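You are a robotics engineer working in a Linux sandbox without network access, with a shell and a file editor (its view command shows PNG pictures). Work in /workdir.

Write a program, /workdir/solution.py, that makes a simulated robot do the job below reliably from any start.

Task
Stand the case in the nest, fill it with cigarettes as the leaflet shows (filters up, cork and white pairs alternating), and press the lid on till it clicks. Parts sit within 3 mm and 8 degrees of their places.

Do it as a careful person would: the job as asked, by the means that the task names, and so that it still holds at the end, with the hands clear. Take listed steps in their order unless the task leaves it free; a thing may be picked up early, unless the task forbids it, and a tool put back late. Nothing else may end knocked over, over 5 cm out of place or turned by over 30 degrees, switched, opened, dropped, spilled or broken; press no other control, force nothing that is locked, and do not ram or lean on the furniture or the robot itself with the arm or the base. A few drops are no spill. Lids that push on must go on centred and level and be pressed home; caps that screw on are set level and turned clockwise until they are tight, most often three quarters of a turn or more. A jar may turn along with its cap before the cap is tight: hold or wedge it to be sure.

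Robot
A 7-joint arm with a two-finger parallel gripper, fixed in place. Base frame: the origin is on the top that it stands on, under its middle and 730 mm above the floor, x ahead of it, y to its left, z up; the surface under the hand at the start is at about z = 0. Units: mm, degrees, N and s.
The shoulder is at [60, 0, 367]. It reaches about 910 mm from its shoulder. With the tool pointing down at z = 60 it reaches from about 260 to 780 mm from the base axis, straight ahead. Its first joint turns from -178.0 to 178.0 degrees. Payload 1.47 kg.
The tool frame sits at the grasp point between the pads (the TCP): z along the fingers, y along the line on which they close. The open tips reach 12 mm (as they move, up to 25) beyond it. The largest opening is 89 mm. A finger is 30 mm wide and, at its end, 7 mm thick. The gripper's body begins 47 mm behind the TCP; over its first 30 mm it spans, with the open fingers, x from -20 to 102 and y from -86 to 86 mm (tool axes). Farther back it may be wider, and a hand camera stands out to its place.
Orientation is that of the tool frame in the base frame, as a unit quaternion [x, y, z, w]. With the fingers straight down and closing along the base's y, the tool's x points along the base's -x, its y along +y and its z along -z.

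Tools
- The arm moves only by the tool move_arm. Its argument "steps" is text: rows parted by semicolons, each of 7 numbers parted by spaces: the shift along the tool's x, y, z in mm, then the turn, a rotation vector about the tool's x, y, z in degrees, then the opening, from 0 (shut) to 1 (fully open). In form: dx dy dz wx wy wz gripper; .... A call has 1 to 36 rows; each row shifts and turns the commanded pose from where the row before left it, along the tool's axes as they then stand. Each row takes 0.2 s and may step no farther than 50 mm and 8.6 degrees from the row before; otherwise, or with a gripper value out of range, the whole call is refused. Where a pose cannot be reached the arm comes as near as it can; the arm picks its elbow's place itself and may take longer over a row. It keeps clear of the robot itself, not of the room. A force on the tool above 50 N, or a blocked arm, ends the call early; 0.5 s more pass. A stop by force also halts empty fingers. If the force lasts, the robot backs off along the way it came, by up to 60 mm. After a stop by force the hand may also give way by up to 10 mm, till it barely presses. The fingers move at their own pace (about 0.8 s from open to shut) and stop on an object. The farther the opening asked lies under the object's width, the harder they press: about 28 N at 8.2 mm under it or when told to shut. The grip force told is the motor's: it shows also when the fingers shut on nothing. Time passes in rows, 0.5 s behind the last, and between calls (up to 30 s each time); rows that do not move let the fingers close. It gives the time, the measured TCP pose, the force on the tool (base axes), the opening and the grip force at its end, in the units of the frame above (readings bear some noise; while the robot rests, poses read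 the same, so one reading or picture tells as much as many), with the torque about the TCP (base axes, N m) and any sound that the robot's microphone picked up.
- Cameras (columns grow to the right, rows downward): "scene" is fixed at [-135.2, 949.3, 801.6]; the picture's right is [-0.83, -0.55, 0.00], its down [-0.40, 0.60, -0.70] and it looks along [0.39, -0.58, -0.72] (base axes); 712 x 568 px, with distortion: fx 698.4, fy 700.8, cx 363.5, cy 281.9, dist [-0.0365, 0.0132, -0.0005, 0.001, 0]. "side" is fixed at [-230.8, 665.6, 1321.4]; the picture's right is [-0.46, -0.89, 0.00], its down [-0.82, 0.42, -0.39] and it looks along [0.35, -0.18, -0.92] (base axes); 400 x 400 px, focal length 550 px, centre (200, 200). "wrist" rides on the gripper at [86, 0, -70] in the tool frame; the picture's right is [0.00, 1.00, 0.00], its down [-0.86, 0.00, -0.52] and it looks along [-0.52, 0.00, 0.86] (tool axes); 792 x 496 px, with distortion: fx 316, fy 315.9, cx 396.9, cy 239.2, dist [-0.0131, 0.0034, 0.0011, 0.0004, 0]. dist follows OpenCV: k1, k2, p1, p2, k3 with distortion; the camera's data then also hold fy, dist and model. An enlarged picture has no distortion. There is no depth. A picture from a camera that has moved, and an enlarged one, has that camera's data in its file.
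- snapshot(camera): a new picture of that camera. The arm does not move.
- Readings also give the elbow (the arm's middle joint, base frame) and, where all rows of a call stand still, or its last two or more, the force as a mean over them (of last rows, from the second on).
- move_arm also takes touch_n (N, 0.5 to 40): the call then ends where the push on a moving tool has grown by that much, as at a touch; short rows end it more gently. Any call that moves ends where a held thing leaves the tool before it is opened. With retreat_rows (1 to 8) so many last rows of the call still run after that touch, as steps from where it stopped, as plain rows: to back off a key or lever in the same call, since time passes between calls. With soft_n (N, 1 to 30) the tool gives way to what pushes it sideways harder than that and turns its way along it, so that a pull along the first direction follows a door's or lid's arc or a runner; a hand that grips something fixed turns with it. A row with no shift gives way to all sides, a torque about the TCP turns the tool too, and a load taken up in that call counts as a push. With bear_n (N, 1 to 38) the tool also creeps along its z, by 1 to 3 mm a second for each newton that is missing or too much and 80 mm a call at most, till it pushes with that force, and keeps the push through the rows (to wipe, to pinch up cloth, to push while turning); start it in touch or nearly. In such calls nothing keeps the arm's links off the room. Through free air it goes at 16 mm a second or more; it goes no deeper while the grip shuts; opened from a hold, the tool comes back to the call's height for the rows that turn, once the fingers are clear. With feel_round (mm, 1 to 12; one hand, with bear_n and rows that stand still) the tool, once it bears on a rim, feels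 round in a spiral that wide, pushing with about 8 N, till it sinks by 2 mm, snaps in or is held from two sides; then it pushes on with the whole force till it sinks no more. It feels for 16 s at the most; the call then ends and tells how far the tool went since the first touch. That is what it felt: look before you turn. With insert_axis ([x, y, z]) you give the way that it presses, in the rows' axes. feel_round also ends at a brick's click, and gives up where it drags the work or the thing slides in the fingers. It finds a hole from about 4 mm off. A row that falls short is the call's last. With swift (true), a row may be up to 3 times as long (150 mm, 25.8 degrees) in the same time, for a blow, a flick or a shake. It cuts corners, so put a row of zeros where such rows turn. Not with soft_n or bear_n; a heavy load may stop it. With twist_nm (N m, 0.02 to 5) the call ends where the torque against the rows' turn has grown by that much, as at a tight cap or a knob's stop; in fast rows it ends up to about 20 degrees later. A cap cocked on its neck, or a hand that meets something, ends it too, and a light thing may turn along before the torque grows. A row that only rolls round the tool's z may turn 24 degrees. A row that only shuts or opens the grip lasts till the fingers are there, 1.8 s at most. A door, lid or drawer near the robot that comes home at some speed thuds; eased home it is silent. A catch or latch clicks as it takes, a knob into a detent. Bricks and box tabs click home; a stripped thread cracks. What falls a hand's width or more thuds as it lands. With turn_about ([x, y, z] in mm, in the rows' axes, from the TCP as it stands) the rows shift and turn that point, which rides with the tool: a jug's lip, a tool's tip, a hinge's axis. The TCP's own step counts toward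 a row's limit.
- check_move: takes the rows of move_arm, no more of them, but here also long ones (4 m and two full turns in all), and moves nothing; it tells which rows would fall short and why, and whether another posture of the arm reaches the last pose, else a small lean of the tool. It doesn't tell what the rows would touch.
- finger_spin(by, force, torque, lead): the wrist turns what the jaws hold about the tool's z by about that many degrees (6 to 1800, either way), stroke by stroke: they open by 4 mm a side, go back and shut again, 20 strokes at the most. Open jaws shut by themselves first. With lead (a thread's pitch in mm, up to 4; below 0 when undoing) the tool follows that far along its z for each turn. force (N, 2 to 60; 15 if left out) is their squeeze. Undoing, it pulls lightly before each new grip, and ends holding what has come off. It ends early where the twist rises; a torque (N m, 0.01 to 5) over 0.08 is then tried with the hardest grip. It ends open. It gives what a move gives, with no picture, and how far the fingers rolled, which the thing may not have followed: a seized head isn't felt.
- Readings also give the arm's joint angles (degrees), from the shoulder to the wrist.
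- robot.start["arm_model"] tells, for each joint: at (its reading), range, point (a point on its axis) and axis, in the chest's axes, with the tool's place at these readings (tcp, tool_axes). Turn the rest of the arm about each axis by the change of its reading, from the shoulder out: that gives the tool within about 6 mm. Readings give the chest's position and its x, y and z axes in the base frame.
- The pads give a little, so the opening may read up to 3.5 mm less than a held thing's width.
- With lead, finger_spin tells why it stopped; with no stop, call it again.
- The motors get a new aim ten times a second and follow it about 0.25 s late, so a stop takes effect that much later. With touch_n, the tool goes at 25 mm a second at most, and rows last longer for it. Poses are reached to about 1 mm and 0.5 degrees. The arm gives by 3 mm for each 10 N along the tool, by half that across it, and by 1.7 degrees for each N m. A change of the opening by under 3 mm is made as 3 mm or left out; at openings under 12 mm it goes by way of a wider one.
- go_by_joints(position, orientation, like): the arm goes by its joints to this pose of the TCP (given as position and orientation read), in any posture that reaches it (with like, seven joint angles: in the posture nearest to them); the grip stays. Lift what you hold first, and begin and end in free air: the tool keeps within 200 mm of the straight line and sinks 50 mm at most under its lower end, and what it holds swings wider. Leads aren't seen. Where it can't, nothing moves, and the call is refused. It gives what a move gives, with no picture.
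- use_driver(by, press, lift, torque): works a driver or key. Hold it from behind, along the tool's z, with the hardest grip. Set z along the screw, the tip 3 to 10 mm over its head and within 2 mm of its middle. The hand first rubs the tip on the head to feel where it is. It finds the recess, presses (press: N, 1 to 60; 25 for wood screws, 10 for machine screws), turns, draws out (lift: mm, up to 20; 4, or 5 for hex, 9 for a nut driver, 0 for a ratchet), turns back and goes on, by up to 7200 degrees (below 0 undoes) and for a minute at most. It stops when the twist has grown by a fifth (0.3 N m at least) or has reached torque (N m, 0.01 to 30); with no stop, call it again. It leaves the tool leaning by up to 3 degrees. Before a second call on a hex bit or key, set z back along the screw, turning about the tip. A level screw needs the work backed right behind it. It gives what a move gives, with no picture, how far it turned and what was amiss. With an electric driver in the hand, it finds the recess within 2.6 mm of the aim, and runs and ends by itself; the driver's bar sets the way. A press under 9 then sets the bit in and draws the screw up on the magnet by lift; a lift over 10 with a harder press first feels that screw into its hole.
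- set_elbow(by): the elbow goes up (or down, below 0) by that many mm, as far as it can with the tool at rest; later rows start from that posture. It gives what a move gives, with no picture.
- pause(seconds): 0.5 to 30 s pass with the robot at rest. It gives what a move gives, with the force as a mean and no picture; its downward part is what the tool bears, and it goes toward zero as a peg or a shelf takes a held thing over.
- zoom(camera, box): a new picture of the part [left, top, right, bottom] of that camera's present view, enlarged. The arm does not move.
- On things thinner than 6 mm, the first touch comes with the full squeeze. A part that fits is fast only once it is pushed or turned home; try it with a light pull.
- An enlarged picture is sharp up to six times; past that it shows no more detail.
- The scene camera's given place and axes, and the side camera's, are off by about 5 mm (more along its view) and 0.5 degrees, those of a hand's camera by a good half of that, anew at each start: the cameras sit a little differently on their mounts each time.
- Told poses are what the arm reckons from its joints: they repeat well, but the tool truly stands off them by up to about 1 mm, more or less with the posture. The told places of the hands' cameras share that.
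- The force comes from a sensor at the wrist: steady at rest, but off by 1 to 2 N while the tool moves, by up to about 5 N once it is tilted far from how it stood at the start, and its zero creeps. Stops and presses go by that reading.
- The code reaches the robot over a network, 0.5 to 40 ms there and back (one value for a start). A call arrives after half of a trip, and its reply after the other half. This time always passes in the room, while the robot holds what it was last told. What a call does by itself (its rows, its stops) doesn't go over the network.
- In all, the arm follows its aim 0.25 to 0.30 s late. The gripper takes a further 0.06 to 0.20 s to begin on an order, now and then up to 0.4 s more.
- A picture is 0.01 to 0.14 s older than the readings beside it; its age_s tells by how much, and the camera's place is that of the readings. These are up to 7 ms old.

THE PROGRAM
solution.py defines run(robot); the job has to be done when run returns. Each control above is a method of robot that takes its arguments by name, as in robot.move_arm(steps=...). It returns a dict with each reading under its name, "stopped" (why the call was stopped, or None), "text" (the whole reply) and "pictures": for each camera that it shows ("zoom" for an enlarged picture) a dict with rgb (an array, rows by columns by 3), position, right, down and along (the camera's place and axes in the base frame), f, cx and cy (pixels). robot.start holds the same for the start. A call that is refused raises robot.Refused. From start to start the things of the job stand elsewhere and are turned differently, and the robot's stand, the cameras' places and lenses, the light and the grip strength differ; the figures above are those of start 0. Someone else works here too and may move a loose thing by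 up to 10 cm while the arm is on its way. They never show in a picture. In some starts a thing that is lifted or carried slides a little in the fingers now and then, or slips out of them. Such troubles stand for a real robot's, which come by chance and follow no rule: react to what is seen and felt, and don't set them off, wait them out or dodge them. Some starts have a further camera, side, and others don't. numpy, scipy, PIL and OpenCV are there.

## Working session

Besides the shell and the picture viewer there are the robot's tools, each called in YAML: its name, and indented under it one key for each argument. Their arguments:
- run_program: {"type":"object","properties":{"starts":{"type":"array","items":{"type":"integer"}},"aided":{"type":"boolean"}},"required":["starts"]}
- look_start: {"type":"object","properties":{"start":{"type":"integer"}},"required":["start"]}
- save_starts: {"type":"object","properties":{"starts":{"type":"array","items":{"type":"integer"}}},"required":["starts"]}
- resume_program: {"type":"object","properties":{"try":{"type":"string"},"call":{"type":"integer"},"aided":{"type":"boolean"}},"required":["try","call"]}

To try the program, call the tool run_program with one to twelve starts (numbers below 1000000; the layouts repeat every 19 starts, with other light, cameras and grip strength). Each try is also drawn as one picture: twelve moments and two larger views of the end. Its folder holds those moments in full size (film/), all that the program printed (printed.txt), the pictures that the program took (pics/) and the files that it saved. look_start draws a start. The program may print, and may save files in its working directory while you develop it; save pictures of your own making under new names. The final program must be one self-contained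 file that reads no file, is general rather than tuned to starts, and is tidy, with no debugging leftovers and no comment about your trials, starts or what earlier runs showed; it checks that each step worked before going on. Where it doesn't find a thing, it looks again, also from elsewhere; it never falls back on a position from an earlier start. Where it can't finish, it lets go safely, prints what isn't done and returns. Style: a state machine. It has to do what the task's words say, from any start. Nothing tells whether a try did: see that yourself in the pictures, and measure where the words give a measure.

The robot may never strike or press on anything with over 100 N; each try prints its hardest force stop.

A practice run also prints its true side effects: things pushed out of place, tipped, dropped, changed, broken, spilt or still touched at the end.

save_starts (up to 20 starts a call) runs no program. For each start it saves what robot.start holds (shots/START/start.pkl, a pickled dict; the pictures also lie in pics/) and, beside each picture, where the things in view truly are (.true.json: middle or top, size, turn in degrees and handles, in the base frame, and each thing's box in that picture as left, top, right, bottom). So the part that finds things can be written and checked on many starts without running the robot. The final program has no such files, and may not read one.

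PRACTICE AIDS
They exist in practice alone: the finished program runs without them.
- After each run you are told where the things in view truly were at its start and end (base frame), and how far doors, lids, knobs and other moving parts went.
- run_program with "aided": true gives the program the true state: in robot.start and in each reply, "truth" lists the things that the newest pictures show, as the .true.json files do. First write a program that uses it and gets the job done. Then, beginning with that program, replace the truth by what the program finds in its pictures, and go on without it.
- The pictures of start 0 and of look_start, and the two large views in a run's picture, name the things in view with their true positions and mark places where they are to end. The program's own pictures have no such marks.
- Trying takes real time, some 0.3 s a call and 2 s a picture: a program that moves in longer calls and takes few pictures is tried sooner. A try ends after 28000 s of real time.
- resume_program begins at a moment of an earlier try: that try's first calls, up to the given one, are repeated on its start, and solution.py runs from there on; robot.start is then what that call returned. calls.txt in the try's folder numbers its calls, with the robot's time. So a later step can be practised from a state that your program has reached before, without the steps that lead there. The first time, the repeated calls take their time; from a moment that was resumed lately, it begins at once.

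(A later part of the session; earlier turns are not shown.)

```bash
cd /workdir/dev && cat p8_job.py
```

```text
# ---------------------------------------------------------------- the job

PATIENCE = 14
PRESS_FORCES = (12, 18, 24, 31, 38)


class Errand:
    """A thing that is to go to a seat: a pose in the target, or in the base frame if there is no target.

    It is lined up at each of the heights over the seat, has to get within enough of the seat,
    and may fall by as much as drop if the fingers have no room to go lower."""

    def __init__(self, thing, target, seat, heights, enough, drop=0, sight=None):
        self.thing, self.target, self.seat, self.sight = thing, target, seat, sight
        self.heights, self.enough, self.drop = heights, enough, drop
        self.grasp, self.failures = None, 0

    @classmethod
    def aside(cls, thing, goal):
        """The errand of setting a thing down on the table, or a cigarette into a rack."""
        racked = isinstance(thing.shape, Cigarette) and tilt(goal) < 45
        return cls(thing, None, goal, [55], 22) if racked else cls(thing, None, goal, [40], 30)

    def over(self, height):
        return raised(self.target.frame @ self.seat if self.target else self.seat, height)

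    def tool_over(self, height):
        return self.over(height) @ inverse(self.thing.local)

    def height(self):
        """How far the thing is over its seat."""
        return self.thing.frame[2, 3] - self.over(0)[2, 3]

    def goals(self):
        return [self.over(self.drop) @ twin for twin in self.thing.shape.twins]

    def adopt(self, goal):
        """Of the seat's twins, settle on the one that goes with this goal."""
        self.seat = self.seat @ inverse(self.over(self.drop)) @ goal


class Job:
    """The state machine. Each state is a method that returns the next state.

    The main line is survey, calibrate, seat_case, fill, inspect, cover, press, finish. seat_case, fill and cover
    check their step; as long as it is not done they go by fetch, deliver (or shove) and carry_on.
    A setback leads to recover, and from there to park or put_down if the held thing cannot be delivered."""

    def __init__(self, robot):
        self.robot, self.arm, self.bench = robot, Arm(robot), Bench()
        self.planner = Planner(self.arm, self.bench)
        self.eyes = Eyes(robot, self.arm, self.bench, self.planner)
        self.errand, self.calibrated, self.inspected = None, False, False
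        self.progress = self.tries = self.presses = 0

    def run(self):
        state = self.survey
        while state and self.tries < 2 * PATIENCE:
            try:
                state = state()
            except (Setback, self.robot.Refused, ValueError) as setback:
                print(f"{state.__name__}: {setback}")
                self.tries += 1
                state = self.recover
        self.report()

    def note_progress(self, steps):
        if steps > self.progress:
            self.progress, self.tries, self.planner.whim = steps, 0, 0

    # ---- states

    def survey(self):
        """Find all things roughly."""
        bench, eyes, scene = self.bench, self.eyes, self.eyes.lenses["scene"].frame
        watched = scene[:3, 3] - scene[:3, 2] * scene[2, 3] / scene[2, 2]
        bench.things = []
        self.arm.opening = FULL_OPENING
        self.arm.slide(UP * max(0, HIGH - self.arm.tool[2, 3]))
        views = eyes.survey(bearing(watched - self.arm.kinematics.shoulder) + 20 * np.sin(2.0 * self.tries))
        stands = find_stands(views, (*watched[:2], 800))
        if not stands:
            raise Setback("the stands are not to be found")
        middle = np.mean([frame[:2, 3] for frame in stands.values()], axis=0)
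        leaflet = find_leaflet(views, (*middle, 450))
        if leaflet is None:
            raise Setback("the leaflet is not to be found")
        bench.leaflet = bench.add(LEAFLET, leaflet)
        bench.stands = [bench.add(STANDS[kind], frame) for kind, frame in stands.items()]
        bench.cigarettes = [bench.add(CIGARETTES[stand.shape.kind], stand.frame @ slot, stand)
                            for stand in bench.stands for slot in stand.shape.slots]
        for stand in bench.stands:
            views += eyes.scan(stand.centre)
        found = []
        for shape in (NEST, CASE, LID):
            guesses = bench.suggestions(Thing(shape, None), views, (*middle, 550))
            if not guesses:
                raise Setback(f"the {shape.name} is not to be found")
            found.append(bench.add(shape, guesses[0]))
        bench.nest, bench.case, bench.lid = found
        bench.ground = Ground(views, bench.obstacles())
        return self.calibrate

    def calibrate(self):
        """Learn how the cameras sit, then measure the things that the hand will come near."""
        bench = self.bench
        self.eyes.calibrate()
        bench.case.sure = bench.lid.sure = False
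        for thing in (*bench.stands, bench.lid):
            self.eyes.locate(thing)
        self.calibrated = True
        return self.seat_case

    def seat_case(self):
        bench = self.bench
        self.eyes.update(bench.nest, bench.case)
        if bench.sits(bench.case):
            return self.fill
        self.inspected = False
        self.errand = Errand(bench.case, bench.nest, CASE_SEAT, [58, 33], 10)
        return self.fetch

    def fill(self):
        bench, shoulder = self.bench, self.arm.kinematics.shoulder
        self.eyes.update(*bench.stands, *bench.cigarettes)
        filling = bench.filling()
        self.note_progress(1 + len(filling))
        empty = [cell for cell in CELLS if cell not in filling]
        if not empty:
            return self.cover if self.inspected else self.inspect
        self.inspected = False
        mouths = {cell: carry(bench.case.frame @ cell_seat(*cell), UP * (CASE_HEIGHT - CASE_FLOOR + 1))
                  for cell in empty if cell[0] == empty[0][0]}
        cell = min(mouths, key=lambda cell: np.linalg.norm(mouths[cell] - shoulder))
        spare = [thing for thing in bench.cigarettes
                 if thing.shape.kind == CELLS[cell] and thing not in filling.values()]
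        spare.sort(key=lambda thing: (thing.snags, thing.base in bench.stands, np.linalg.norm(thing.centre - shoulder)))
        self.errand = Errand(spare[0], bench.case, cell_seat(*cell), [114, 76], 54, drop=41, sight=mouths[cell])
        return self.fetch

    def inspect(self):
        """Before the lid hides them: see that all cigarettes stand in their cells with their filters up."""
        self.eyes.inspect()
        self.inspected = True
        if len(self.bench.filling()) < len(CELLS):
            raise Setback("a cigarette is missed in its cell, and needs a closer look")
        return self.cover

    def cover(self):
        """Put the lid on and press it. It is taken off again only if it neither goes home nor clicks."""
        bench, clicked = self.bench, self.arm.clicks
        self.eyes.locate(bench.lid)
        home = bench.sits(bench.lid)
        if bench.sits(bench.lid, 9.5, 8):
            if self.presses < (1 if home and clicked else 3):
                return self.press
            if home or clicked:
                return self.finish
        self.errand = Errand(bench.lid, bench.case, LID_SEAT, [80, 54], 6)
        return self.fetch

    def press(self):
        """Press on the middle of the lid with the shut fingers, harder and harder till it clicks."""
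        arm, lid = self.arm, self.bench.lid
        above = carry(lid.frame, UP * LID_HEIGHT) + UP * (finger_reach(0) + 15)
        tools = [pose(hand_axes(bearing(lid.frame[:3, 0]) + angle), above) for angle in range(0, 360, 90)]
        arm.open_to(0)
        self.travel(*sorted(tools[::2], key=self.planner.strain), *tools[1::2])
        if arm.slide(-UP * 22, 2.5, touch_n=4):
            raise Setback("the fingers did not meet the lid")
        self.presses += 1
        for force in PRESS_FORCES:
            arm.follow([arm.aim] * 8, bear_n=force)
            if arm.clicks:
                break
        arm.slide(UP * 60)
        arm.open_to(FULL_OPENING)
        return self.cover

    def finish(self):
        """Get the hand well clear."""
        self.arm.slide(UP * max(0, 300 - self.arm.tool[2, 3]))

    def carry_on(self):
        """With empty fingers: go through the steps from the first, unless too many tries have failed."""
        if self.tries > PATIENCE:
            return self.finish
        return self.seat_case if self.calibrated else self.survey

    def fetch(self):
        """Pick up the errand's thing. If no grasp serves for its seat, it is to be set down in a handier way first."""
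        errand, thing = self.errand, self.errand.thing
        self.tries += 1
        plan = self.planner.choose(thing, errand.goals(), errand.sight)
        if plan:
            errand.adopt(plan[1])
        else:
            plan = self.planner.detour(thing, errand.goals())
            if not plan:
                return self.shove
            errand = self.errand = Errand.aside(thing, plan[1])
        errand.grasp = plan[0]
        self.pick(thing, errand.grasp)
        self.arm.clicks = self.presses = 0
        return self.deliver

    def shove(self):
        """The errand's thing cannot be taken where it lies. If it is a cigarette, push it into the open."""
        arm, thing = self.arm, self.errand.thing
        stroke = isinstance(thing.shape, Cigarette) and thing.base is None and self.planner.stroke(thing)
        if not stroke:
            thing.sure, thing.snags = False, thing.snags + 1
            raise Setback(f"the {thing.shape.name} cannot be taken")
        start, end = stroke
        arm.opening = 0
        self.travel(backed(start, APPROACH / 2))
        arm.follow(line(arm.aim, start, 5) + line(start, end, 5), touch_n=4)
        thing.frame, thing.sure = shifted(thing.frame, (arm.tool - start)[:3, 3] * (1, 1, 0)), False
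        arm.slide(-arm.tool[:3, 2] * APPROACH)
        return self.carry_on

    def deliver(self):
        """Bring the held thing into its seat and let go."""
        bench, errand, thing = self.bench, self.errand, self.errand.thing
        self.lower()
        self.let_go()
        if errand.target is bench.case and isinstance(thing.shape, Cigarette):
            thing.put(errand.over(0), bench.case)
            self.eyes.confirm(thing, np.vstack([thing.corners[1::2], bench.case.solids()[-1].corners()]), IN_A_CELL, 2)
        return self.carry_on

    def recover(self):
        """Get the hand clear and go on from what the setback has left."""
        arm, bench, errand, thing = self.arm, self.bench, self.errand, self.bench.held
        self.planner.whim += 2
        if thing and not arm.holding:
            thing.put(raised(thing.frame, -thing.corners[:, 2].min()))
            bench.held, thing.sure = None, False
        arm.slide(UP * np.clip(280 - arm.tool[2, 3], 0, 60), 15)
        if not bench.held:
            return self.carry_on
        errand.failures += 1
        if errand.target and errand.failures <= 2:
            self.eyes.update(errand.target)
            goal = self.planner.placing(errand.goals(), errand.grasp)
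            if goal is not None and (errand.target is bench.nest or bench.sits(bench.case)):
                errand.adopt(goal)
                return self.deliver
        return self.park

    def park(self):
        """Set the held thing down, to begin with it anew."""
        errand, thing = self.errand, self.errand.thing
        for goals in self.planner.waystations(thing) if errand.failures <= 4 else ():
            goal = self.planner.placing(goals, errand.grasp)
            if goal is not None:
                self.errand = Errand.aside(thing, goal)
                self.errand.grasp, self.errand.failures = errand.grasp, errand.failures
                return self.deliver
        return self.put_down

    def put_down(self):
        """Lower the held thing where it is till it touches, and let go."""
        self.arm.slide(-UP * self.bench.held.corners[:, 2].min(), 4, touch_n=3)
        self.let_go()
        return self.carry_on

    def report(self):
        """Print what is not done."""
        bench, undone = self.bench, []
        if not (self.calibrated and bench.sits(bench.case)):
            undone.append("the case is not in the nest")
        missing = len(CELLS) - (len(bench.filling()) if self.calibrated else 0)
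        if missing:
            undone.append(f"{missing} of the cells have no cigarette of their kind")
        if not (self.calibrated and bench.sits(bench.lid) and self.arm.clicks):
            undone.append("the lid has not clicked home")
        print("Not done: " + "; ".join(undone) if undone else "Done: the case is filled and shut.")

    # ---- handling

    def travel(self, *goals):
        """Go to the first of the goals to which there is a free way."""
        if not self.planner.go(goals):
            self.planner.go_home()
            if not self.planner.go(goals):
                raise Setback("there is no free way")

    def pick(self, thing, grasp):
        arm, bench, shape, rise = self.arm, self.bench, thing.shape, thing.rise
        arm.opening = grasp.opening
        self.travel(backed(thing.frame @ grasp.tool, APPROACH))
        self.eyes.confirm(thing, thing.corners, IN_THE_RACK if thing.base in bench.stands else JUST_SEEN, 4)
        tool = thing.frame @ grasp.tool
        lined_up, near = backed(tool, APPROACH - 12), backed(tool, 3)
        arm.follow(line(arm.aim, lined_up, 5) + line(lined_up, near, 5), touch_n=5)
        arrived = gap(arm.tool, near)[0] < 2.5 and arm.move(tool)
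        if not (arrived and arm.grip(grasp.width, shape.squeeze, shape.slack)):
            thing.sure = False
            self.withdraw(grasp)
            raise Setback(f"the fingers {'missed' if arrived else 'met something on their way to'} the {shape.name}")
        across = arm.tool[:3, 1]
        thing.put(shifted(tool, across * (across @ (arm.tool - tool)[:3, 3])) @ inverse(grasp.held), arm)
        bench.held = thing
        if not arm.slide(UP * rise, 15):
            raise Setback(f"the {shape.name} does not come free")

    def lower(self):
        """Line the held thing up over its seat, and lower it till it touches or the fingers have no more room."""
        arm, errand = self.arm, self.errand
        self.travel(errand.tool_over(errand.heights[0]))
        for offset in (0, 1.8, -1.8, 3.2, -3.2):
            for height in errand.heights[-1 if offset else 0:]:
                self.line_up(height)
            boxes, balls = self.bench.obstacles(), sweep_balls(errand.grasp.opening, errand.grasp.width)
            ends = range(-1, errand.drop + 1, 2)
            end = next((end for end in ends if room([errand.tool_over(end)], balls, boxes) > 4), ends[-1])
            aside = offset * level(bearing(np.cross(arm.tool[:3, 1], UP)))
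            start, inside, last = (shifted(errand.tool_over(z), aside) for z in (height, height - 16, end))
            arm.follow([start] + line(start, inside, 2) + line(inside, last, 5), touch_n=4)
            if errand.thing is self.bench.lid and errand.enough <= errand.height() < 16:
                self.feel_way()
            if errand.height() < errand.enough:
                return
            arm.slide(UP * (start[2, 3] - arm.tool[2, 3]), 10)
        if errand.target:
            errand.target.sure = False
        raise Setback(f"the {errand.thing.shape.name} does not go in")

    def feel_way(self):
        """The lid rests on the case's collar: feel round till it sinks over it."""
        self.arm.follow([self.arm.aim] * 2, bear_n=9, feel_round=4, insert_axis=(-self.arm.tool[2, :3]).tolist())

    def line_up(self, height):
        """Bring the held thing to that height over its seat, and look till it is seen to be there."""
        arm, errand = self.arm, self.errand
        for _ in range(4):
            expected = errand.tool_over(height)
            free = arm.move(expected, 5, touch_n=3)
            if not free:
                arm.slide(UP * 10)
            if not self.eyes.compare(errand.target) and errand.target:
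                raise Setback(f"the {errand.thing.shape.name} cannot be made out in the fingers")
            if free and gap(expected, errand.tool_over(height))[0] < 3:
                arm.move(errand.tool_over(height))
                return
        raise Setback(f"the {errand.thing.shape.name} cannot be lined up")

    def let_go(self):
        thing, self.bench.held = self.bench.held, None
        thing.put(thing.frame)
        thing.sure = False
        self.withdraw(self.errand.grasp)

    def withdraw(self, grasp):
        self.arm.open_to(grasp.opening)
        self.arm.slide(-self.arm.tool[:3, 2] * APPROACH)


def run(robot):
    Job(robot).run()
```

```bash
cd /workdir/dev && cat p7_eyes.py p5_bench.py
```

```text
# ---------------------------------------------------------------- looking


class Eyes:
    """Takes pictures, and keeps the poses of the things on the bench up to date."""

    def __init__(self, robot, arm, bench, planner):
        self.robot, self.arm, self.bench, self.planner = robot, arm, bench, planner
        self.cameras = {"wrist": Camera(), "scene": Camera()}
        self.lenses = {name: View(robot.start["pictures"][name], camera) for name, camera in self.cameras.items()}
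        self.mount = inverse(arm.tool) @ self.lenses["wrist"].told

    def view(self, name, picture):
        arm = self.arm
        hand = hand_boxes(arm.width) if name == "scene" else finger_boxes(arm.width) + HAND_BODY[:1]
        blinds = [box.at(arm.tool) for box in hand]
        if name == "scene":
            blinds += [cube(ball[:3], 0.8 * ball[3]) for ball in arm.kinematics.links(arm.joints)]
        return View(picture, self.cameras[name], blinds)

    def past_load(self, view):
        """The view with what the fingers hold blanked out."""
        return view.without([box.grown(1.5) for thing in self.bench.pack(self.bench.held) for box in thing.solids()])

    def wide(self, name="wrist"):
        view = self.past_load(self.view(name, self.robot.snapshot(camera=name)["pictures"][name]))
        return view.without(self.arm.kinematics.upper_arm(self.arm.joints)) if name == "scene" else view

    def close(self, points, margin, name="wrist"):
        """An enlarged view of the points, with margin mm round them."""
        lens = self.lenses[name]
        eye = self.arm.tool @ self.mount @ lens.camera.offset if name == "wrist" else lens.frame
        pixels = lens.project(points, eye)
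        border = margin * lens.focal / np.linalg.norm(points.mean(0) - eye[:3, 3])
        size = lens.size * np.clip(((np.ptp(pixels, axis=0) + 2 * border) / lens.size).max(), 1 / 6, 1)
        corner = np.clip((pixels.min(0) + pixels.max(0) - size) / 2, 0, lens.size - size)
        reply = self.robot.zoom(camera=name, box=[int(value) for value in (*corner, *(corner + size))])
        return self.view(name, reply["pictures"]["zoom"])

    def visit(self, target, distance, count, turns=(-50, 50, 0, -100, 100), pitch=0):
        """Stop at up to count places from which the hand's camera sees the target."""
        held = self.bench.held
        if held:
            distance += carry(held.local, held.shape.corners)[:, 2].max()
        if self.arm.joints[6] < 0:
            turns = [-angle for angle in turns]
        if self.planner.whim:
            turns = turns + self.planner.random.uniform(-40, 40) * np.ones(len(turns))
        stops = 0
        for _ in range(2):
            for tools in self.planner.viewpoints(target, distance, turns, pitch):
                if stops < count and self.planner.go(tools, spare=22):
                    stops += 1
                    yield
            if stops:
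                return
            self.planner.go_home()

    def scan(self, target):
        """Wide views of the table round the target."""
        return [self.wide() for _ in self.visit(np.r_[target[:2], 30], 290, 2, (-45, 45, 0, -90, 90))]

    def study(self, thing, margin):
        """Enlarged views of the place where the thing is thought to be."""
        corners = np.vstack([other.corners for other in self.bench.pack(thing)])
        stops = self.visit(thing.centre, max(150, corners[:, 2].max() + 100) - thing.centre[2], 2)
        return [self.past_load(self.close(corners, margin)) for _ in stops]

    def survey(self, azimuth):
        """Wide views of the whole work place, from which the cameras' colours are learnt too."""
        views = []
        for angle in (-35, 0, 35):
            self.planner.go_home(azimuth + angle)
            views.append(self.wide())
        self.cameras["wrist"].table = table_colour(views)
        views.append(self.wide("scene"))
        self.cameras["scene"].table = table_colour(views[-1:])
        return views

    def calibrate(self):
        """Measure the nest from all sides, and with it how the hand's camera really sits."""
        nest, camera = self.bench.nest, self.cameras["wrist"]
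        stops = itertools.chain(self.visit(nest.centre, 125, 3, (-110, 0, 110, -60, 60)),
                                self.visit(nest.centre, 110, 2, (-60, 60, 0, -120, 120), pitch=22))
        views = [self.close(nest.corners, 14) for _ in stops]
        if len(views) < 3:
            raise Setback("the nest cannot be seen from enough sides")
        frame, share = fit_camera(NEST, nest.centre[:2], views)
        singly = [merit(NEST, fit_edges(NEST, frame, [view], FIXED, 1, wobble=WOBBLE), [view], ()) for view in views]
        if share < 0.65 or min(singly) < 1.5:
            camera.offset = np.eye(4)
            raise Setback("the nest is not where it was seen")
        nest.frame = frame
        self.calibrate_scene()

    def calibrate_scene(self):
        """Shift the scene camera so that it sees the nest where the hand's camera does."""
        nest, camera = self.bench.nest, self.cameras["scene"]
        view = self.close(nest.corners, 35, "scene")
        seen = search(NEST, [view], [nest.centre[:2]], 9, keep=1)[0][0]
        camera.offset = inverse(view.told) @ shifted(view.frame, nest.centre - NEST.centre(seen))
        fit_edges(NEST, nest.frame, [view], FIXED, 5, camera=camera)
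        camera.doubt = (1, 1, 1, 0.03, 0.03, 0.1)

    def measure_stand(self, stand):
        shape, views, others = stand.shape, self.scan(stand.centre), self.bench.obstacles(stand)
        if not views:
            return None
        frame, share = fit = identify_stand(shape, stand.frame, views, others)
        good = share > 0.4 and merit(shape, fit, views, others) > 1.55
        return shape.nearest_twin(frame, stand.frame) if good else None

    def measure_block(self, thing):
        """The pose of the nest, the case or the lid. The last two look alike, so a poor fit is tried for the other."""
        bench, shape, views = self.bench, thing.shape, self.study(thing, 28)
        if not views:
            return None
        double = {CASE: bench.lid, LID: bench.case}.get(shape)
        others = bench.obstacles(thing, *[double] * bool(double and not double.sure))
        admits = functools.partial(bench.admits, thing)
        frame, share = fit = identify(shape, thing.frame, views, others, admits, bench.seats_near(thing))
        worth = merit(shape, fit, views, others)
        if double and not double.sure and share < 0.75:
            rival = identify(double.shape, frame, views, others, functools.partial(bench.admits, double))
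            if merit(double.shape, rival, views, others) > max(1.9, worth):
                bench.settle(double, rival[0])
                return None
        return shape.nearest_twin(frame, thing.frame) if share > 0.72 or (share > 0.55 and worth > 1.65) else None

    def measure_cigarette(self, thing):
        """The pose of a cigarette that stands in a hole near by, or lies or leans there."""
        bench, shape, views = self.bench, thing.shape, self.study(thing, 45)
        if not views:
            return None
        others, taken = bench.obstacles(thing), [box for other in bench.rivals(thing) for box in other.solids()]
        seats = sorted(bench.seats_near(thing), key=lambda seat: -match(shape, seat, views, others))
        masked = [view.without([box.grown(2) for box in taken]) for view in views]
        guesses = [thing.frame, *seats[:2], search_stick(shape, masked, thing.centre, 12)[0]]
        fits = [identify_stick(shape, guess, views, others) for guess in guesses]
        worth = functools.partial(open_merit, shape, views=views, others=others)
        fits = [fit for fit in fits if fit[1] > 0.62 and worth(fit) > 1.75 and bench.admits(thing, fit[0])]
        return max(fits, key=worth)[0] if fits else None

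    def examine(self, thing, guess):
        """Look closely at the place of the guess, and once more if the thing shows far from it; True if it is there."""
        before, thing.frame = thing.frame, guess
        measure = self.measure_block
        if isinstance(thing.shape, Cigarette) or thing in self.bench.stands:
            measure = self.measure_stand if thing in self.bench.stands else self.measure_cigarette
        frame = measure(thing)
        if frame is not None and np.linalg.norm(thing.shape.centre(frame) - thing.centre) > 30:
            thing.frame = frame
            frame = measure(thing)
        if frame is None:
            thing.frame = before
        else:
            self.bench.settle(thing, frame)
        return frame is not None

    def locate(self, thing):
        """Find the thing: where it was last seen, else where its base has gone, else near by, else anywhere."""
        bench, thing.sure = self.bench, False
        racked = thing.base in bench.stands
        if not racked and self.examine(thing, thing.frame):
            return
        if thing.base:
            before = thing.frame
            self.locate(thing.base)
            if (racked or gap(before, thing.frame)[0] > 5) and self.examine(thing, thing.frame):
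                return
        near, middle = thing.centre, bench.nest.centre
        everywhere = [stand.centre for stand in bench.stands] + [middle]
        for targets, area in (([near], (*near[:2], 220)), (everywhere, (*middle[:2], 600))):
            views = [view for target in targets for view in self.scan(target)] + [self.wide("scene")]
            for guess in bench.suggestions(thing, views, area)[:3]:
                if self.examine(thing, thing.shape.nearest_twin(guess, thing.frame)):
                    return
        raise Setback(f"the {thing.shape.name} is not to be found")

    def update(self, *things):
        """Locate those of the things that are in doubt."""
        for thing in things:
            if not thing.sure:
                self.locate(thing)

    def recognise(self, thing, view, doubt, hunt, least=20):
        """Refine the pose of a thing that should be in the view.

        False if it is not there, None if fewer than least points of its outline can show."""
        views, others = [self.past_load(view)], self.bench.obstacles(thing)
        if len(visible_outline(thing.shape, thing.frame, views[0], others, False, 0)[0]) < least:
            return None
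        frame, share = fit = refine(thing.shape, thing.frame, views, doubt, hunt, others)
        thing.sure = share > 0.45 and open_merit(thing.shape, fit, views, others) > 1.3
        if thing.sure:
            thing.frame = frame
        return thing.sure

    def confirm(self, thing, points, doubt, hunt):
        """Look closely at the points, and refine the pose of the thing; a setback if it is not there."""
        if not self.recognise(thing, self.close(points, 8 + 2 * hunt), doubt, hunt):
            thing.sure = False
            raise Setback(f"the {thing.shape.name} is not where it was seen")

    def inspect(self):
        """Look at the case from two sides, and doubt each cigarette whose filter's end is missed over its cell."""
        bench, views = self.bench, self.study(self.bench.case, 12)
        bench.anchor(bench.case)
        bench.case.sure = any(self.recognise(bench.case, view, IN_PLACE, 2.5) for view in views)
        if not bench.case.sure:
            raise Setback("the case is not where it was seen")
        for thing in bench.filling().values():
            others = bench.obstacles(thing)
            swayed = [shifted(thing.frame, shift) for shift in itertools.product((-2, 0, 2), (-2, 0, 2), (0,))]
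            thing.sure = any(min(filter_end(frame, [view], others) for view in views) >= 0 for frame in swayed)

    def align_scene(self, target, view):
        """Shift the scene camera so that it sees the target where that is. Gives the share of good edges."""
        camera, before = view.camera, view.camera.offset
        others = self.bench.obstacles(target)
        share = fit_edges(target.shape, target.frame, [self.past_load(view)], FIXED, 2.5, others, camera=camera)[1]
        if share <= 0.55:
            camera.offset = before
        return share

    def compare(self, target):
        """Measure where the target under the held thing is, if there is one, and how that thing sits in the fingers.

        False if it cannot be made out."""
        thing, others = self.bench.held, self.bench.obstacles()
        points = np.vstack([thing.corners] + ([target.solids()[-1].corners()] if target else []))
        views = [self.close(points, 8)]
        if target:
            self.bench.anchor(target)
            seen = self.recognise(target, views[0], IN_PLACE, 2.5, least=60)
            scene = self.close(points, 10, "scene")
            share = self.align_scene(target, scene)
            views += [scene] * bool(share > 0.55)
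            target.sure = seen or share > (0.42 if seen is None else 0.55)
            if not target.sure:
                raise Setback(f"the {target.shape.name} is not where it was seen")
        shape = thing.shape.pinched(thing.local[1, :3], self.arm.width)
        for doubt, least in ((IN_THE_FINGERS, 0.45), (FREE, 0.6)):
            frame, share = refine(shape, thing.frame, views, doubt, 5, others, backed(self.arm.tool, -15), WOBBLE / 2)
            if share > least:
                thing.frame = frame
                return True
        return False


# ---------------------------------------------------------------- the bench


class Thing:
    """A thing of the job, with its pose as last seen; sure is cleared when that pose is in doubt.

    It moves along with its base, which is the thing that it stands in, or the arm.
    snags counts the times that no way was found to take it."""

    def __init__(self, shape, frame, base=None):
        self.shape, self.sure, self.snags = shape, True, 0
        self.put(frame, base)

    def put(self, frame, base=None):
        self.base = base
        self.frame = frame

    @property
    def frame(self):
        return self.base.frame @ self.local if self.base else self.local

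    @frame.setter
    def frame(self, frame):
        self.local = inverse(self.base.frame) @ frame if self.base else frame

    @property
    def centre(self):
        return self.shape.centre(self.frame)

    @property
    def corners(self):
        return carry(self.frame, self.shape.corners)

    @property
    def rise(self):
        """How far it has to be lifted to come free."""
        rim = self.base.corners[:, 2].max() if isinstance(self.base, Thing) else 0
        return max(50, rim + 15 - self.corners[:, 2].min())

    def solids(self):
        return self.shape.solids(self.frame)

    def rides(self, other):
        return self.base is other or (isinstance(self.base, Thing) and self.base.rides(other))


class Ground:
    """A map of the table top: how far round each spot it is bare, and how high other things are heaped."""

    def __init__(self, views, known):
        ticks = np.arange(-950, 951, 10.0)
        self.grid = np.stack(np.meshgrid(ticks, ticks, [0.0], indexing="ij"), -1)[:, :, 0]
        witnesses = votes = 0
        for view in views:
            shown = view.shows(self.grid, blinds=[box.grown(6) for box in known])
            witnesses, votes = witnesses + shown, votes + shown * (view.sample("table", view.project(self.grid)) > 0)
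        self.bare = 10 * cv2.distanceTransform(np.uint8(votes > 0), cv2.DIST_L2, 3)
        heaped = cv2.morphologyEx(np.uint8((witnesses > 0) & (votes == 0)), cv2.MORPH_OPEN, np.ones((3, 3)))
        self.heap = np.minimum(20 * cv2.distanceTransform(heaped, cv2.DIST_L2, 3), 55)

    def depth(self, points):
        """How deep the points reach into a heap."""
        cells = np.clip(np.round((points[:, :2] + 950) / 10).astype(int), 0, len(self.heap) - 1)
        return max(0, (self.heap[cells[:, 0], cells[:, 1]] - points[:, 2]).max())


class Bench:
    """All that is known about the things round the robot, and which of them is in the fingers."""

    def __init__(self):
        self.things, self.cigarettes, self.stands = [], [], []
        self.leaflet = self.nest = self.case = self.lid = self.ground = self.held = None

    def add(self, shape, frame, base=None):
        self.things.append(Thing(shape, frame, base))
        return self.things[-1]

    def pack(self, thing):
        """The thing with all that moves along with it."""
        return [other for other in self.things if thing and (other is thing or other.rides(thing))]

    def bulk(self, thing):
        """The blocks of the thing's pack, in its own frame."""
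        return [box.at(inverse(thing.frame)) for other in self.pack(thing) for box in other.solids()]

    def obstacles(self, *ignored):
        standing = [thing for thing in self.things if thing.sure or not isinstance(thing.shape, Cigarette)]
        ignored = [*ignored, *self.pack(self.held)]
        return ROBOT_STAND + [box for thing in standing if thing not in ignored for box in thing.solids()]

    def screens(self):
        """The blocks that are tall enough to hide a thing altogether."""
        return ROBOT_STAND + [box.grown(12) for box in self.leaflet.solids()]

    def rivals(self, thing):
        """The other things that are known for sure and that might be taken for this one."""
        return [other for other in self.things
                if other not in (thing, self.leaflet) and other.sure and other.shape.telltale == thing.shape.telltale]

    def suggestions(self, thing, views, area):
        """Rough poses for a thing that is sought, leaving out what is known to be something else."""
        masks = [box.grown(3) for other in self.rivals(thing) for box in other.solids()]
        if not isinstance(thing.shape, Cigarette):
            return suggest(thing.shape, [view.without(masks) for view in views], area, self.screens())
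        views = [view.without(masks + self.leaflet.solids()[:1]) for view in views]
        found = stick_candidates(thing.shape, views, area, self.screens())
        found += [polish(thing.shape, seat, judge_of(thing.shape, views), IN_THE_RACK) for _, seat in self.seats(thing)]
        return distinct(thing.shape, [fit for fit in found if self.admits(thing, fit[0])], views, 0.3)

    def seats(self, thing):
        """The free places that the thing can sit in, each as the thing that has it and as a pose."""
        seats = {CASE: [(self.nest, CASE_SEAT)], LID: [(self.case, LID_SEAT)]}.get(thing.shape, [])
        if isinstance(thing.shape, Cigarette):
            seats = [(self.case, cell_seat(*cell)) for cell in CELLS]
            seats += [(stand, slot) for stand in self.stands for slot in stand.shape.slots]
        seats = [(base, base.frame @ seat) for base, seat in seats]
        return [(base, seat) for base, seat in seats
                if all(gap(seat, other.frame)[0] > 6 for other in self.rivals(thing))]

    def seats_near(self, thing):
        return [seat for _, seat in self.seats(thing) if np.linalg.norm(seat[:2, 3] - thing.centre[:2]) < 70]

    def settle(self, thing, frame):
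        """Note where a thing has been seen, and with that what it sits in."""
        thing.put(frame)
        thing.sure = True
        for base, seat in self.seats(thing):
            if enters(thing.shape, frame, seat):
                thing.put(frame, base)
        if thing is self.case and self.sits(thing):
            thing.frame = levelled(frame, CASE_HEIGHT)

    def anchor(self, target):
        """Give the nest, or the case in it, the height that it must have: a single view trades height for distance."""
        target.frame = raised(target.frame, NEST_FLOOR * (target is self.case) - target.frame[2, 3])

    def admits(self, thing, frame):
        """Whether the thing can be in that pose: it may stand in a seat, but it cannot lie inside anything else."""
        holders = [base for base, seat in self.seats(thing)
                   if any(enters(thing.shape, frame @ end, seat) for end in (np.eye(4), thing.shape.upended))]
        nested = self.pack(thing) + [other for other, holder in itertools.product(self.things, holders)
                                     if other is holder or holder.rides(other)]
        others = [other for other in self.things if other.sure and other not in nested]
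        if isinstance(thing.shape, Cigarette):
            axis = carry(frame, STATIONS[:, None] * UP)
            solids = ROBOT_STAND + [box for other in others for box in other.solids()]
            return all(box.distance(axis).min() > -7 and box.distance(axis).mean() > 3 for box in solids)
        solids = [box for other in others if other not in self.cigarettes for box in other.solids()]
        return all(box.distance(thing.shape.centre(frame)) > 6 for box in solids)

    def sits(self, thing, within=5, slant=5):
        """Whether the case or the lid is in its seat, less than within above it and leaning by less than slant."""
        errors = [seat_error(thing.frame, seat) for base, seat in self.seats(thing) if base is thing.base]
        return any(above < within and leaning < slant for _, above, leaning in errors)

    def filling(self):
        """The cigarettes that are down in a cell of their kind, by cell."""
        inside = [thing for thing in self.cigarettes if thing.sure and thing.base is self.case]
        return {cell: thing for thing, (cell, kind) in itertools.product(inside, CELLS.items())
                if thing.shape.kind == kind and max(seat_error(thing.local, cell_seat(*cell))[:2]) < 5}

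    def free_spots(self, shoulder, thing, count=3):
        """Bare places within easy reach where the thing can be set down."""
        grid = self.ground.grid.reshape(-1, 3)
        radius = np.linalg.norm(grid[:, :2] - shoulder[:2], axis=1)
        handy = (radius > 330) & (radius < 640)
        grid, radius, bare = grid[handy], radius[handy], self.ground.bare.ravel()[handy]
        spare = np.min([box.distance(grid) for box in self.obstacles(thing)] + [bare + 10], axis=0)
        detour = np.linalg.norm(grid - self.nest.centre, axis=1)
        worth = np.minimum(spare, 120) - 0.2 * np.abs(radius - 480) - 0.03 * detour
        worth[spare < thing.shape.radius + 12] = -np.inf
        spots = []
        while len(spots) < count and worth.max() > -np.inf:
            spots.append(grid[worth.argmax()])
            worth[np.linalg.norm(grid - spots[-1], axis=1) < 80] = -np.inf
        return spots


def seat_error(frame, seat):
    """How far a pose is from a seat: sideways, upwards, and in the angle of its upright axis."""
    frame = inverse(seat) @ frame
    return np.hypot(*frame[:2, 3]), frame[2, 3], tilt(frame)


def enters(shape, frame, seat):
    """Whether a thing in that pose is in the seat, be it only part of the way."""
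    aside, above, leaning = seat_error(frame, seat)
    play, slant = (5, 6) if isinstance(shape, Cigarette) else (12, 12)
    return aside < play and -5 < above < 28 and leaning < slant


def around(place, by):
    return [place + by * np.array(corner) for corner in itertools.product((-1, 1), repeat=2)]


def find_stands(views, area):
    """The poses of the two stands, by kind; empty where they are not both seen."""
    places = likely_places(views, "wood", 15, 150, area, 6)
    found = [[search(shape, views, around(place, 20), 14, keep=2)[0] for place in places] for shape in STANDS.values()]
    pairs = [pair for pair in itertools.product(*found) if 150 < gap(pair[0][0], pair[1][0])[0] < 750]
    best = max(pairs, key=lambda pair: pair[0][1] + pair[1][1], default=())
    stands = {kind: frame for kind, (frame, _) in zip(STANDS, best) if paint_match(STANDS[kind], frame, views) > 0.27}
    return stands if len(stands) == len(STANDS) else {}


def identify_stand(shape, guess, views, others):
    """The pose of a stand in the neighbourhood of the guess that fits the views best, with its share of good edges."""
    places = [guess[:2, 3], *likely_places(views, "wood", 15, 150, (*guess[:2, 3], 150), 2)]
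    fits = search(shape, views, [near for place in places for near in around(place, 20)], 14, keep=5)
    for hunt, twins in ((12, [np.eye(4)]), (4, Shape.twins)):
        fits = [fit_edges(shape, frame @ twin, views, ON_THE_TABLE, hunt, others, wobble=2 * WOBBLE)
                for frame, _ in fits for twin in twins]
    return max(fits, key=lambda fit: merit(shape, fit, views, others))


def find_leaflet(views, area):
    places = [near for place in likely_places(views, "paper", 100, 250, area, 2) for near in around(place, 45)]
    found = search(LEAFLET, views, places, 28, keep=3)
    return next((frame for frame, _ in found if paint_match(LEAFLET, frame, views) > 0.45), None)


def distinct(shape, found, views, least):
    """Of scored poses, the best one at each place, if it matches the views that well; the best come first."""
    kept = []
    for frame, _ in sorted(found, key=lambda result: -result[1]):
        apart = all(np.linalg.norm(shape.centre(frame) - shape.centre(other)) > 25 for other in kept)
        if apart and match(shape, frame, views) > least:
            kept.append(frame)
    return kept


def suggest(shape, views, area, blinds):
    """Rough poses of a loose thing, one for each place where the views may show it."""
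    paint, height, size = shape.telltale
    places = likely_places(views, paint, height, size, area, 8, blinds)
    found = [search(shape, views, around(place, 20) if size > 120 else [place], 11, shape.floors, keep=1)[0]
             for place in places]
    return distinct(shape, found, views, 0.15)


def stick_candidates(shape, views, area, blinds):
    """Scored poses of a cigarette that may lie or lean anywhere, on the table or on another thing."""
    return [search_stick(shape, views, np.r_[place, height], 5)
            for height, count in ((4, 8), (15, 4), (30, 3), (50, 2), (90, 2), (118, 1))
            for place in likely_places(views, "streak", height, 22, area, count, blinds)]
```

```bash
cd /workdir && sed -n '143,166p;283,320p' runs/047_start80794/log.txt | cut -c1-200
```

```text
[280]   REPLY move_arm DELIBERATE DROP [405.5, -59.2, 289.3] | thud [-0.3, -0.4, 0.1] 5.6
[281] PRINT deliver: the thing slipped out of the fingers
[286] idstick white cigarette [408.6 -57.8  50.6] tilt 0.1 moved [3.5 1.4 0.6] 1.6deg q0.65 m0.01 err [-11.4 -13.8 -10.4] tilt 0
[286] idstick white cigarette [383.3 -70.2  59.9] tilt 7.8 moved [ 2.8  3.3 -1.1] 9.2deg q0.26 m0.43 err [-36.7 -26.2  -1.1] tilt 0
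[286] idstick white cigarette [371.5 -75.9  48.8] tilt 14.9 moved [ 0.3  0.5 -1.8] 179.0deg q0.36 m0.42 err [-48.5 -31.9 -12.2] tilt 0
[291] suggest white cigarette [ 185. -249.   38.] [ 293. -286.   27.] [ 249. -239.   71.] [ 231. -360.   28.] 4.3s err [-224.  -192.4  -58.4] tilt 0
[295] idstick white cigarette [ 180.7 -262.8   57. ] tilt 50.8 moved [ -4.3 -13.4  19.4] 168.6deg q0.03 m0.29 err [-228.3 -205.8  -39. ] tilt 0
[295] idstick white cigarette [ 174.7 -287.1   51.4] tilt 12.9 moved [-0.3 -1.1 -0.3] 179.2deg q0.29 m0.66 err [-234.3 -230.1  -44.6] tilt 0
[297] untwist [-64.6 -20.4  -2.7 166.9  -1.5  33.3 -88. ]
[301] idstick white cigarette [ 294.2 -298.7   26.1] tilt 124.7 moved [  1.5 -13.1  -0.8] 8.9deg q0.18 m-0.01 err [-114.8 -241.7  -69.9] tilt 0
[301] idstick white cigarette [ 285.2 -252.9   49.2] tilt 25.0 moved [1.  2.2 0.6] 178.1deg q0.30 m0.54 err [-123.8 -195.9  -46.8] tilt 0
[305] idstick white cigarette [ 239.9 -240.3   79.3] tilt 30.2 moved [-9.2 -0.9  7.9] 24.1deg q0.13 m0.40 err [-169.1 -183.3  -16.7] tilt 0
[305] idstick white cigarette [ 234.5 -250.5   57.5] tilt 23.7 moved [ 2.2 -1.8 -0.3] 5.5deg q0.36 m0.56 err [-174.5 -193.5  -38.5] tilt 0
[318] suggest white cigarette [344. 626. 135.] [ 235. -353.   35.] [ 153. -359.   33.] [317. 760.  25.] 14.0s err [-197.6  533.9   66.8] tilt 0
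[322] idstick white cigarette [345.3 626.6 134.6] tilt 64.2 moved [ 1.   0.7 -0.2] 179.4deg q-0.00 m-0.02 err [-196.7  534.6   66.6] tilt 0
[322] idstick white cigarette [363.5 695.5 142.1] tilt 79.7 moved [-1.   1.2 -3.2] 177.6deg q0.16 m0.12 err [-178.5  603.5   74.1] tilt 0
[327] untwist [-34.2   1.5 -30.1 148.7   1.3  30.2 -17.8]
[329] idstick white cigarette [ 245.9 -349.5   26.1] tilt 116.3 moved [10.9  3.2 -8.6] 29.1deg q0.02 m0.28 err [-163.1 -292.5  -69.9] tilt 0
[329] idstick white cigarette [ 211.2 -365.6   48.8] tilt 27.1 moved [-2.   0.1  2. ] 179.2deg q0.45 m0.82 err [-197.8 -308.6  -47.2] tilt 0
[333] idstick white cigarette [ 151.5 -363.3   30.6] tilt 75.2 moved [-1.4 -4.6 -2.5] 175.0deg q0.01 m0.02 err [-257.5 -306.3  -65.4] tilt 0
[333] idstick white cigarette [ 175.6 -337.4   33. ] tilt 59.9 moved [-0.6  0.8 -1. ] 6.5deg q0.20 m0.64 err [-233.4 -280.4  -63. ] tilt 0
[333] PRINT fill: the white cigarette is not to be found
[336] untwist [-75.7 -10.6  -2.6 148.8  -0.7  42.  -57.6]
[340] idstick white cigarette [408.8 -58.   50.9] tilt 0.2 moved [3.7 1.3 0.9] 2.8deg q0.63 m0.09 err [-11.2 -14.  -10.1] tilt 0
[624] PRINT fill: the white cigarette is not to be found
[629] untwist [ -8.7 -12.7  -0.5 153.7  -0.4  38.9  16.7]
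[631] idstick white cigarette [408.6 -58.   51.2] tilt 0.2 moved [3.5 1.3 1.1] 0.6deg q0.66 m-0.00 err [-11.4 -14.   -9.8] tilt 0
[631] idstick white cigarette [392.5 -80.7  40.9] tilt 6.0 moved [ 12.   -7.1 -20. ] 7.2deg q0.14 m-0.12 err [-27.5 -36.7 -20.1] tilt 0
[631] idstick white cigarette [408.7 -58.   97.4] tilt 0.1 moved [-0.   5.1 -2.5] 7.8deg q0.83 m0.41 err [-0.3 -1.   1.4] tilt 0
[635] idstick white cigarette [408.5 -57.9  96.7] tilt 0.1 moved [-0.2  0.1 -0.7] 1.6deg q0.99 m0.52 err [-0.5 -0.9  0.7] tilt 0
[635] idstick white cigarette [386.3 -60.3  64.7] tilt 9.2 moved [ 5.8 13.3  3.7] 9.4deg q0.10 m0.32 err [-33.7 -16.3   3.7] tilt 0
[635] idstick white cigarette [391.8 -59.7 106.8] tilt 23.2 moved [-4.  -0.5  7.7] 8.8deg q0.31 m0.55 err [-17.2  -2.7  10.8] tilt 0
[635] choose white cigarette 24 w8/24 skew 0 lean 0/0 head 55/9 to [556.1 111.9  59.2] 0.1s
[637] confirm white cigarette [408.8 -58.5  96.8] tilt 0.2 moved [ 0.3 -0.5  0.1] 0.1deg q0.97 m0.90 err [-0.2 -1.5  0.8] tilt 0
[640] grip True 21.0 7.6
[644]   target case [554.   98.   50.1] tilt 0.0 moved [ 0.1 -0.   0.1] 0.1deg q0.75 m0.69 err [-0.  -1.   0.1] tilt 0
[645]   scene case q0.78
[645]   held(2) white cigarette [556.2 111.6 182.6] tilt 0.4 moved [ 0.4 -0.1  0.3] 0.1deg q0.87 m0.29 err [-0.8 -0.4  0.6] tilt 0
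[648]   target case [553.4  97.9  50.1] tilt 0.0 moved [-0.6 -0.2  0.1] 0.0deg q0.85 m0.64 err [-0.6 -1.1  0.1] tilt 0
[649]   scene case q0.95
[649]   held(2) white cigarette [554.9 111.7 144.3] tilt 0.3 moved [-0.6 -0.2 -0.5] 0.1deg q0.87 m0.33 err [-1.1 -1.3  0.3] tilt 0
[651] lowered white cigarette [556.  112.5  41.1] [ 0.  -0.8  0.5]
[654] incell white cigarette [556.  112.1  67.4] tilt 0.2 moved [ 0.4  0.3 -0.7] 0.2deg q0.96 m0.68 err [-1.  -0.9 -0.6] tilt 0
[654] choose white cigarette 24 w8/24 skew 0 lean 0/0 head -9/9 to [565.8 104.4  59.1] 0.1s
[656] racked white cigarette [418.9 -44.   61. ] tilt 0.1 moved [-2.   0.1  0. ] 0.1deg q0.96 m0.18 err [-1.1  0.  -0. ] tilt 0
[659] grip True 21.2 7.6
[663]   target case [554.   98.5  50.4] tilt 0.0 moved [0.6 0.6 0.4] 0.0deg q0.78 m0.66 err [-1.  -0.5  0.4] tilt 0
[664]   scene case q0.76
[664]   held(2) white cigarette [566.6 103.6 182.7] tilt 0.2 moved [-0.1 -0.2  0.7] 0.3deg q0.88 m0.53 err [-0.4 -0.4  0.7] tilt 0
[667]   target case [553.9  98.4  50.1] tilt 0.0 moved [-0.  -0.1  0.1] 0.0deg q0.89 m0.64 err [-1.1 -0.6  0.1] tilt 0
[668]   scene case q0.92
[668]   held(2) white cigarette [566.9 104.7 144.2] tilt 0.2 moved [ 0.4 -0.5  0.5] 0.4deg q0.84 m0.41 err [-1.1 -1.3  1.2] tilt 0
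[670] lowered white cigarette [565.4 104.6  42.4] [ 0.  -0.7  0.2]
[673] incell white cigarette [566.  105.1  68.8] tilt 0.1 moved [-0.4  0.1  0.7] 0.1deg q0.99 m0.67 err [-1.  -0.9  0.8] tilt 0
[677]   target case [554.2  98.1  50.8] tilt 0.0 moved [ 0.3 -0.3  0.8] 0.1deg q0.88 m0.84 err [-0.8 -0.9  0.8] tilt 0
[677] inspect 10 0.4s
[681] identify lid [ 368.2 -162.6   25.4] tilt 97.2 moved [-0.1  0.2 -0.6] 0.1deg q0.92 m1.01 err [-0.8 -0.6  1.4] tilt 98
[681] choose lid 2 w72/88 skew 0 lean 30/68 head -11/-36 to [554.2  98.1  74.8] 0.6s
[683] confirm lid [ 368.9 -163.4   25.9] tilt 97.6 moved [ 0.7 -0.7  0.5] 0.4deg q0.95 m1.02 err [-0.1 -1.4  1.9] tilt 98
[686] grip True 12.3 71.6
[690]   target case [554.5  99.   50. ] tilt 0.0 moved [0.3 0.8 0. ] 0.3deg q0.77 m0.73 err [-0.5 -0.   0. ] tilt 0
[691]   scene case q0.83
```

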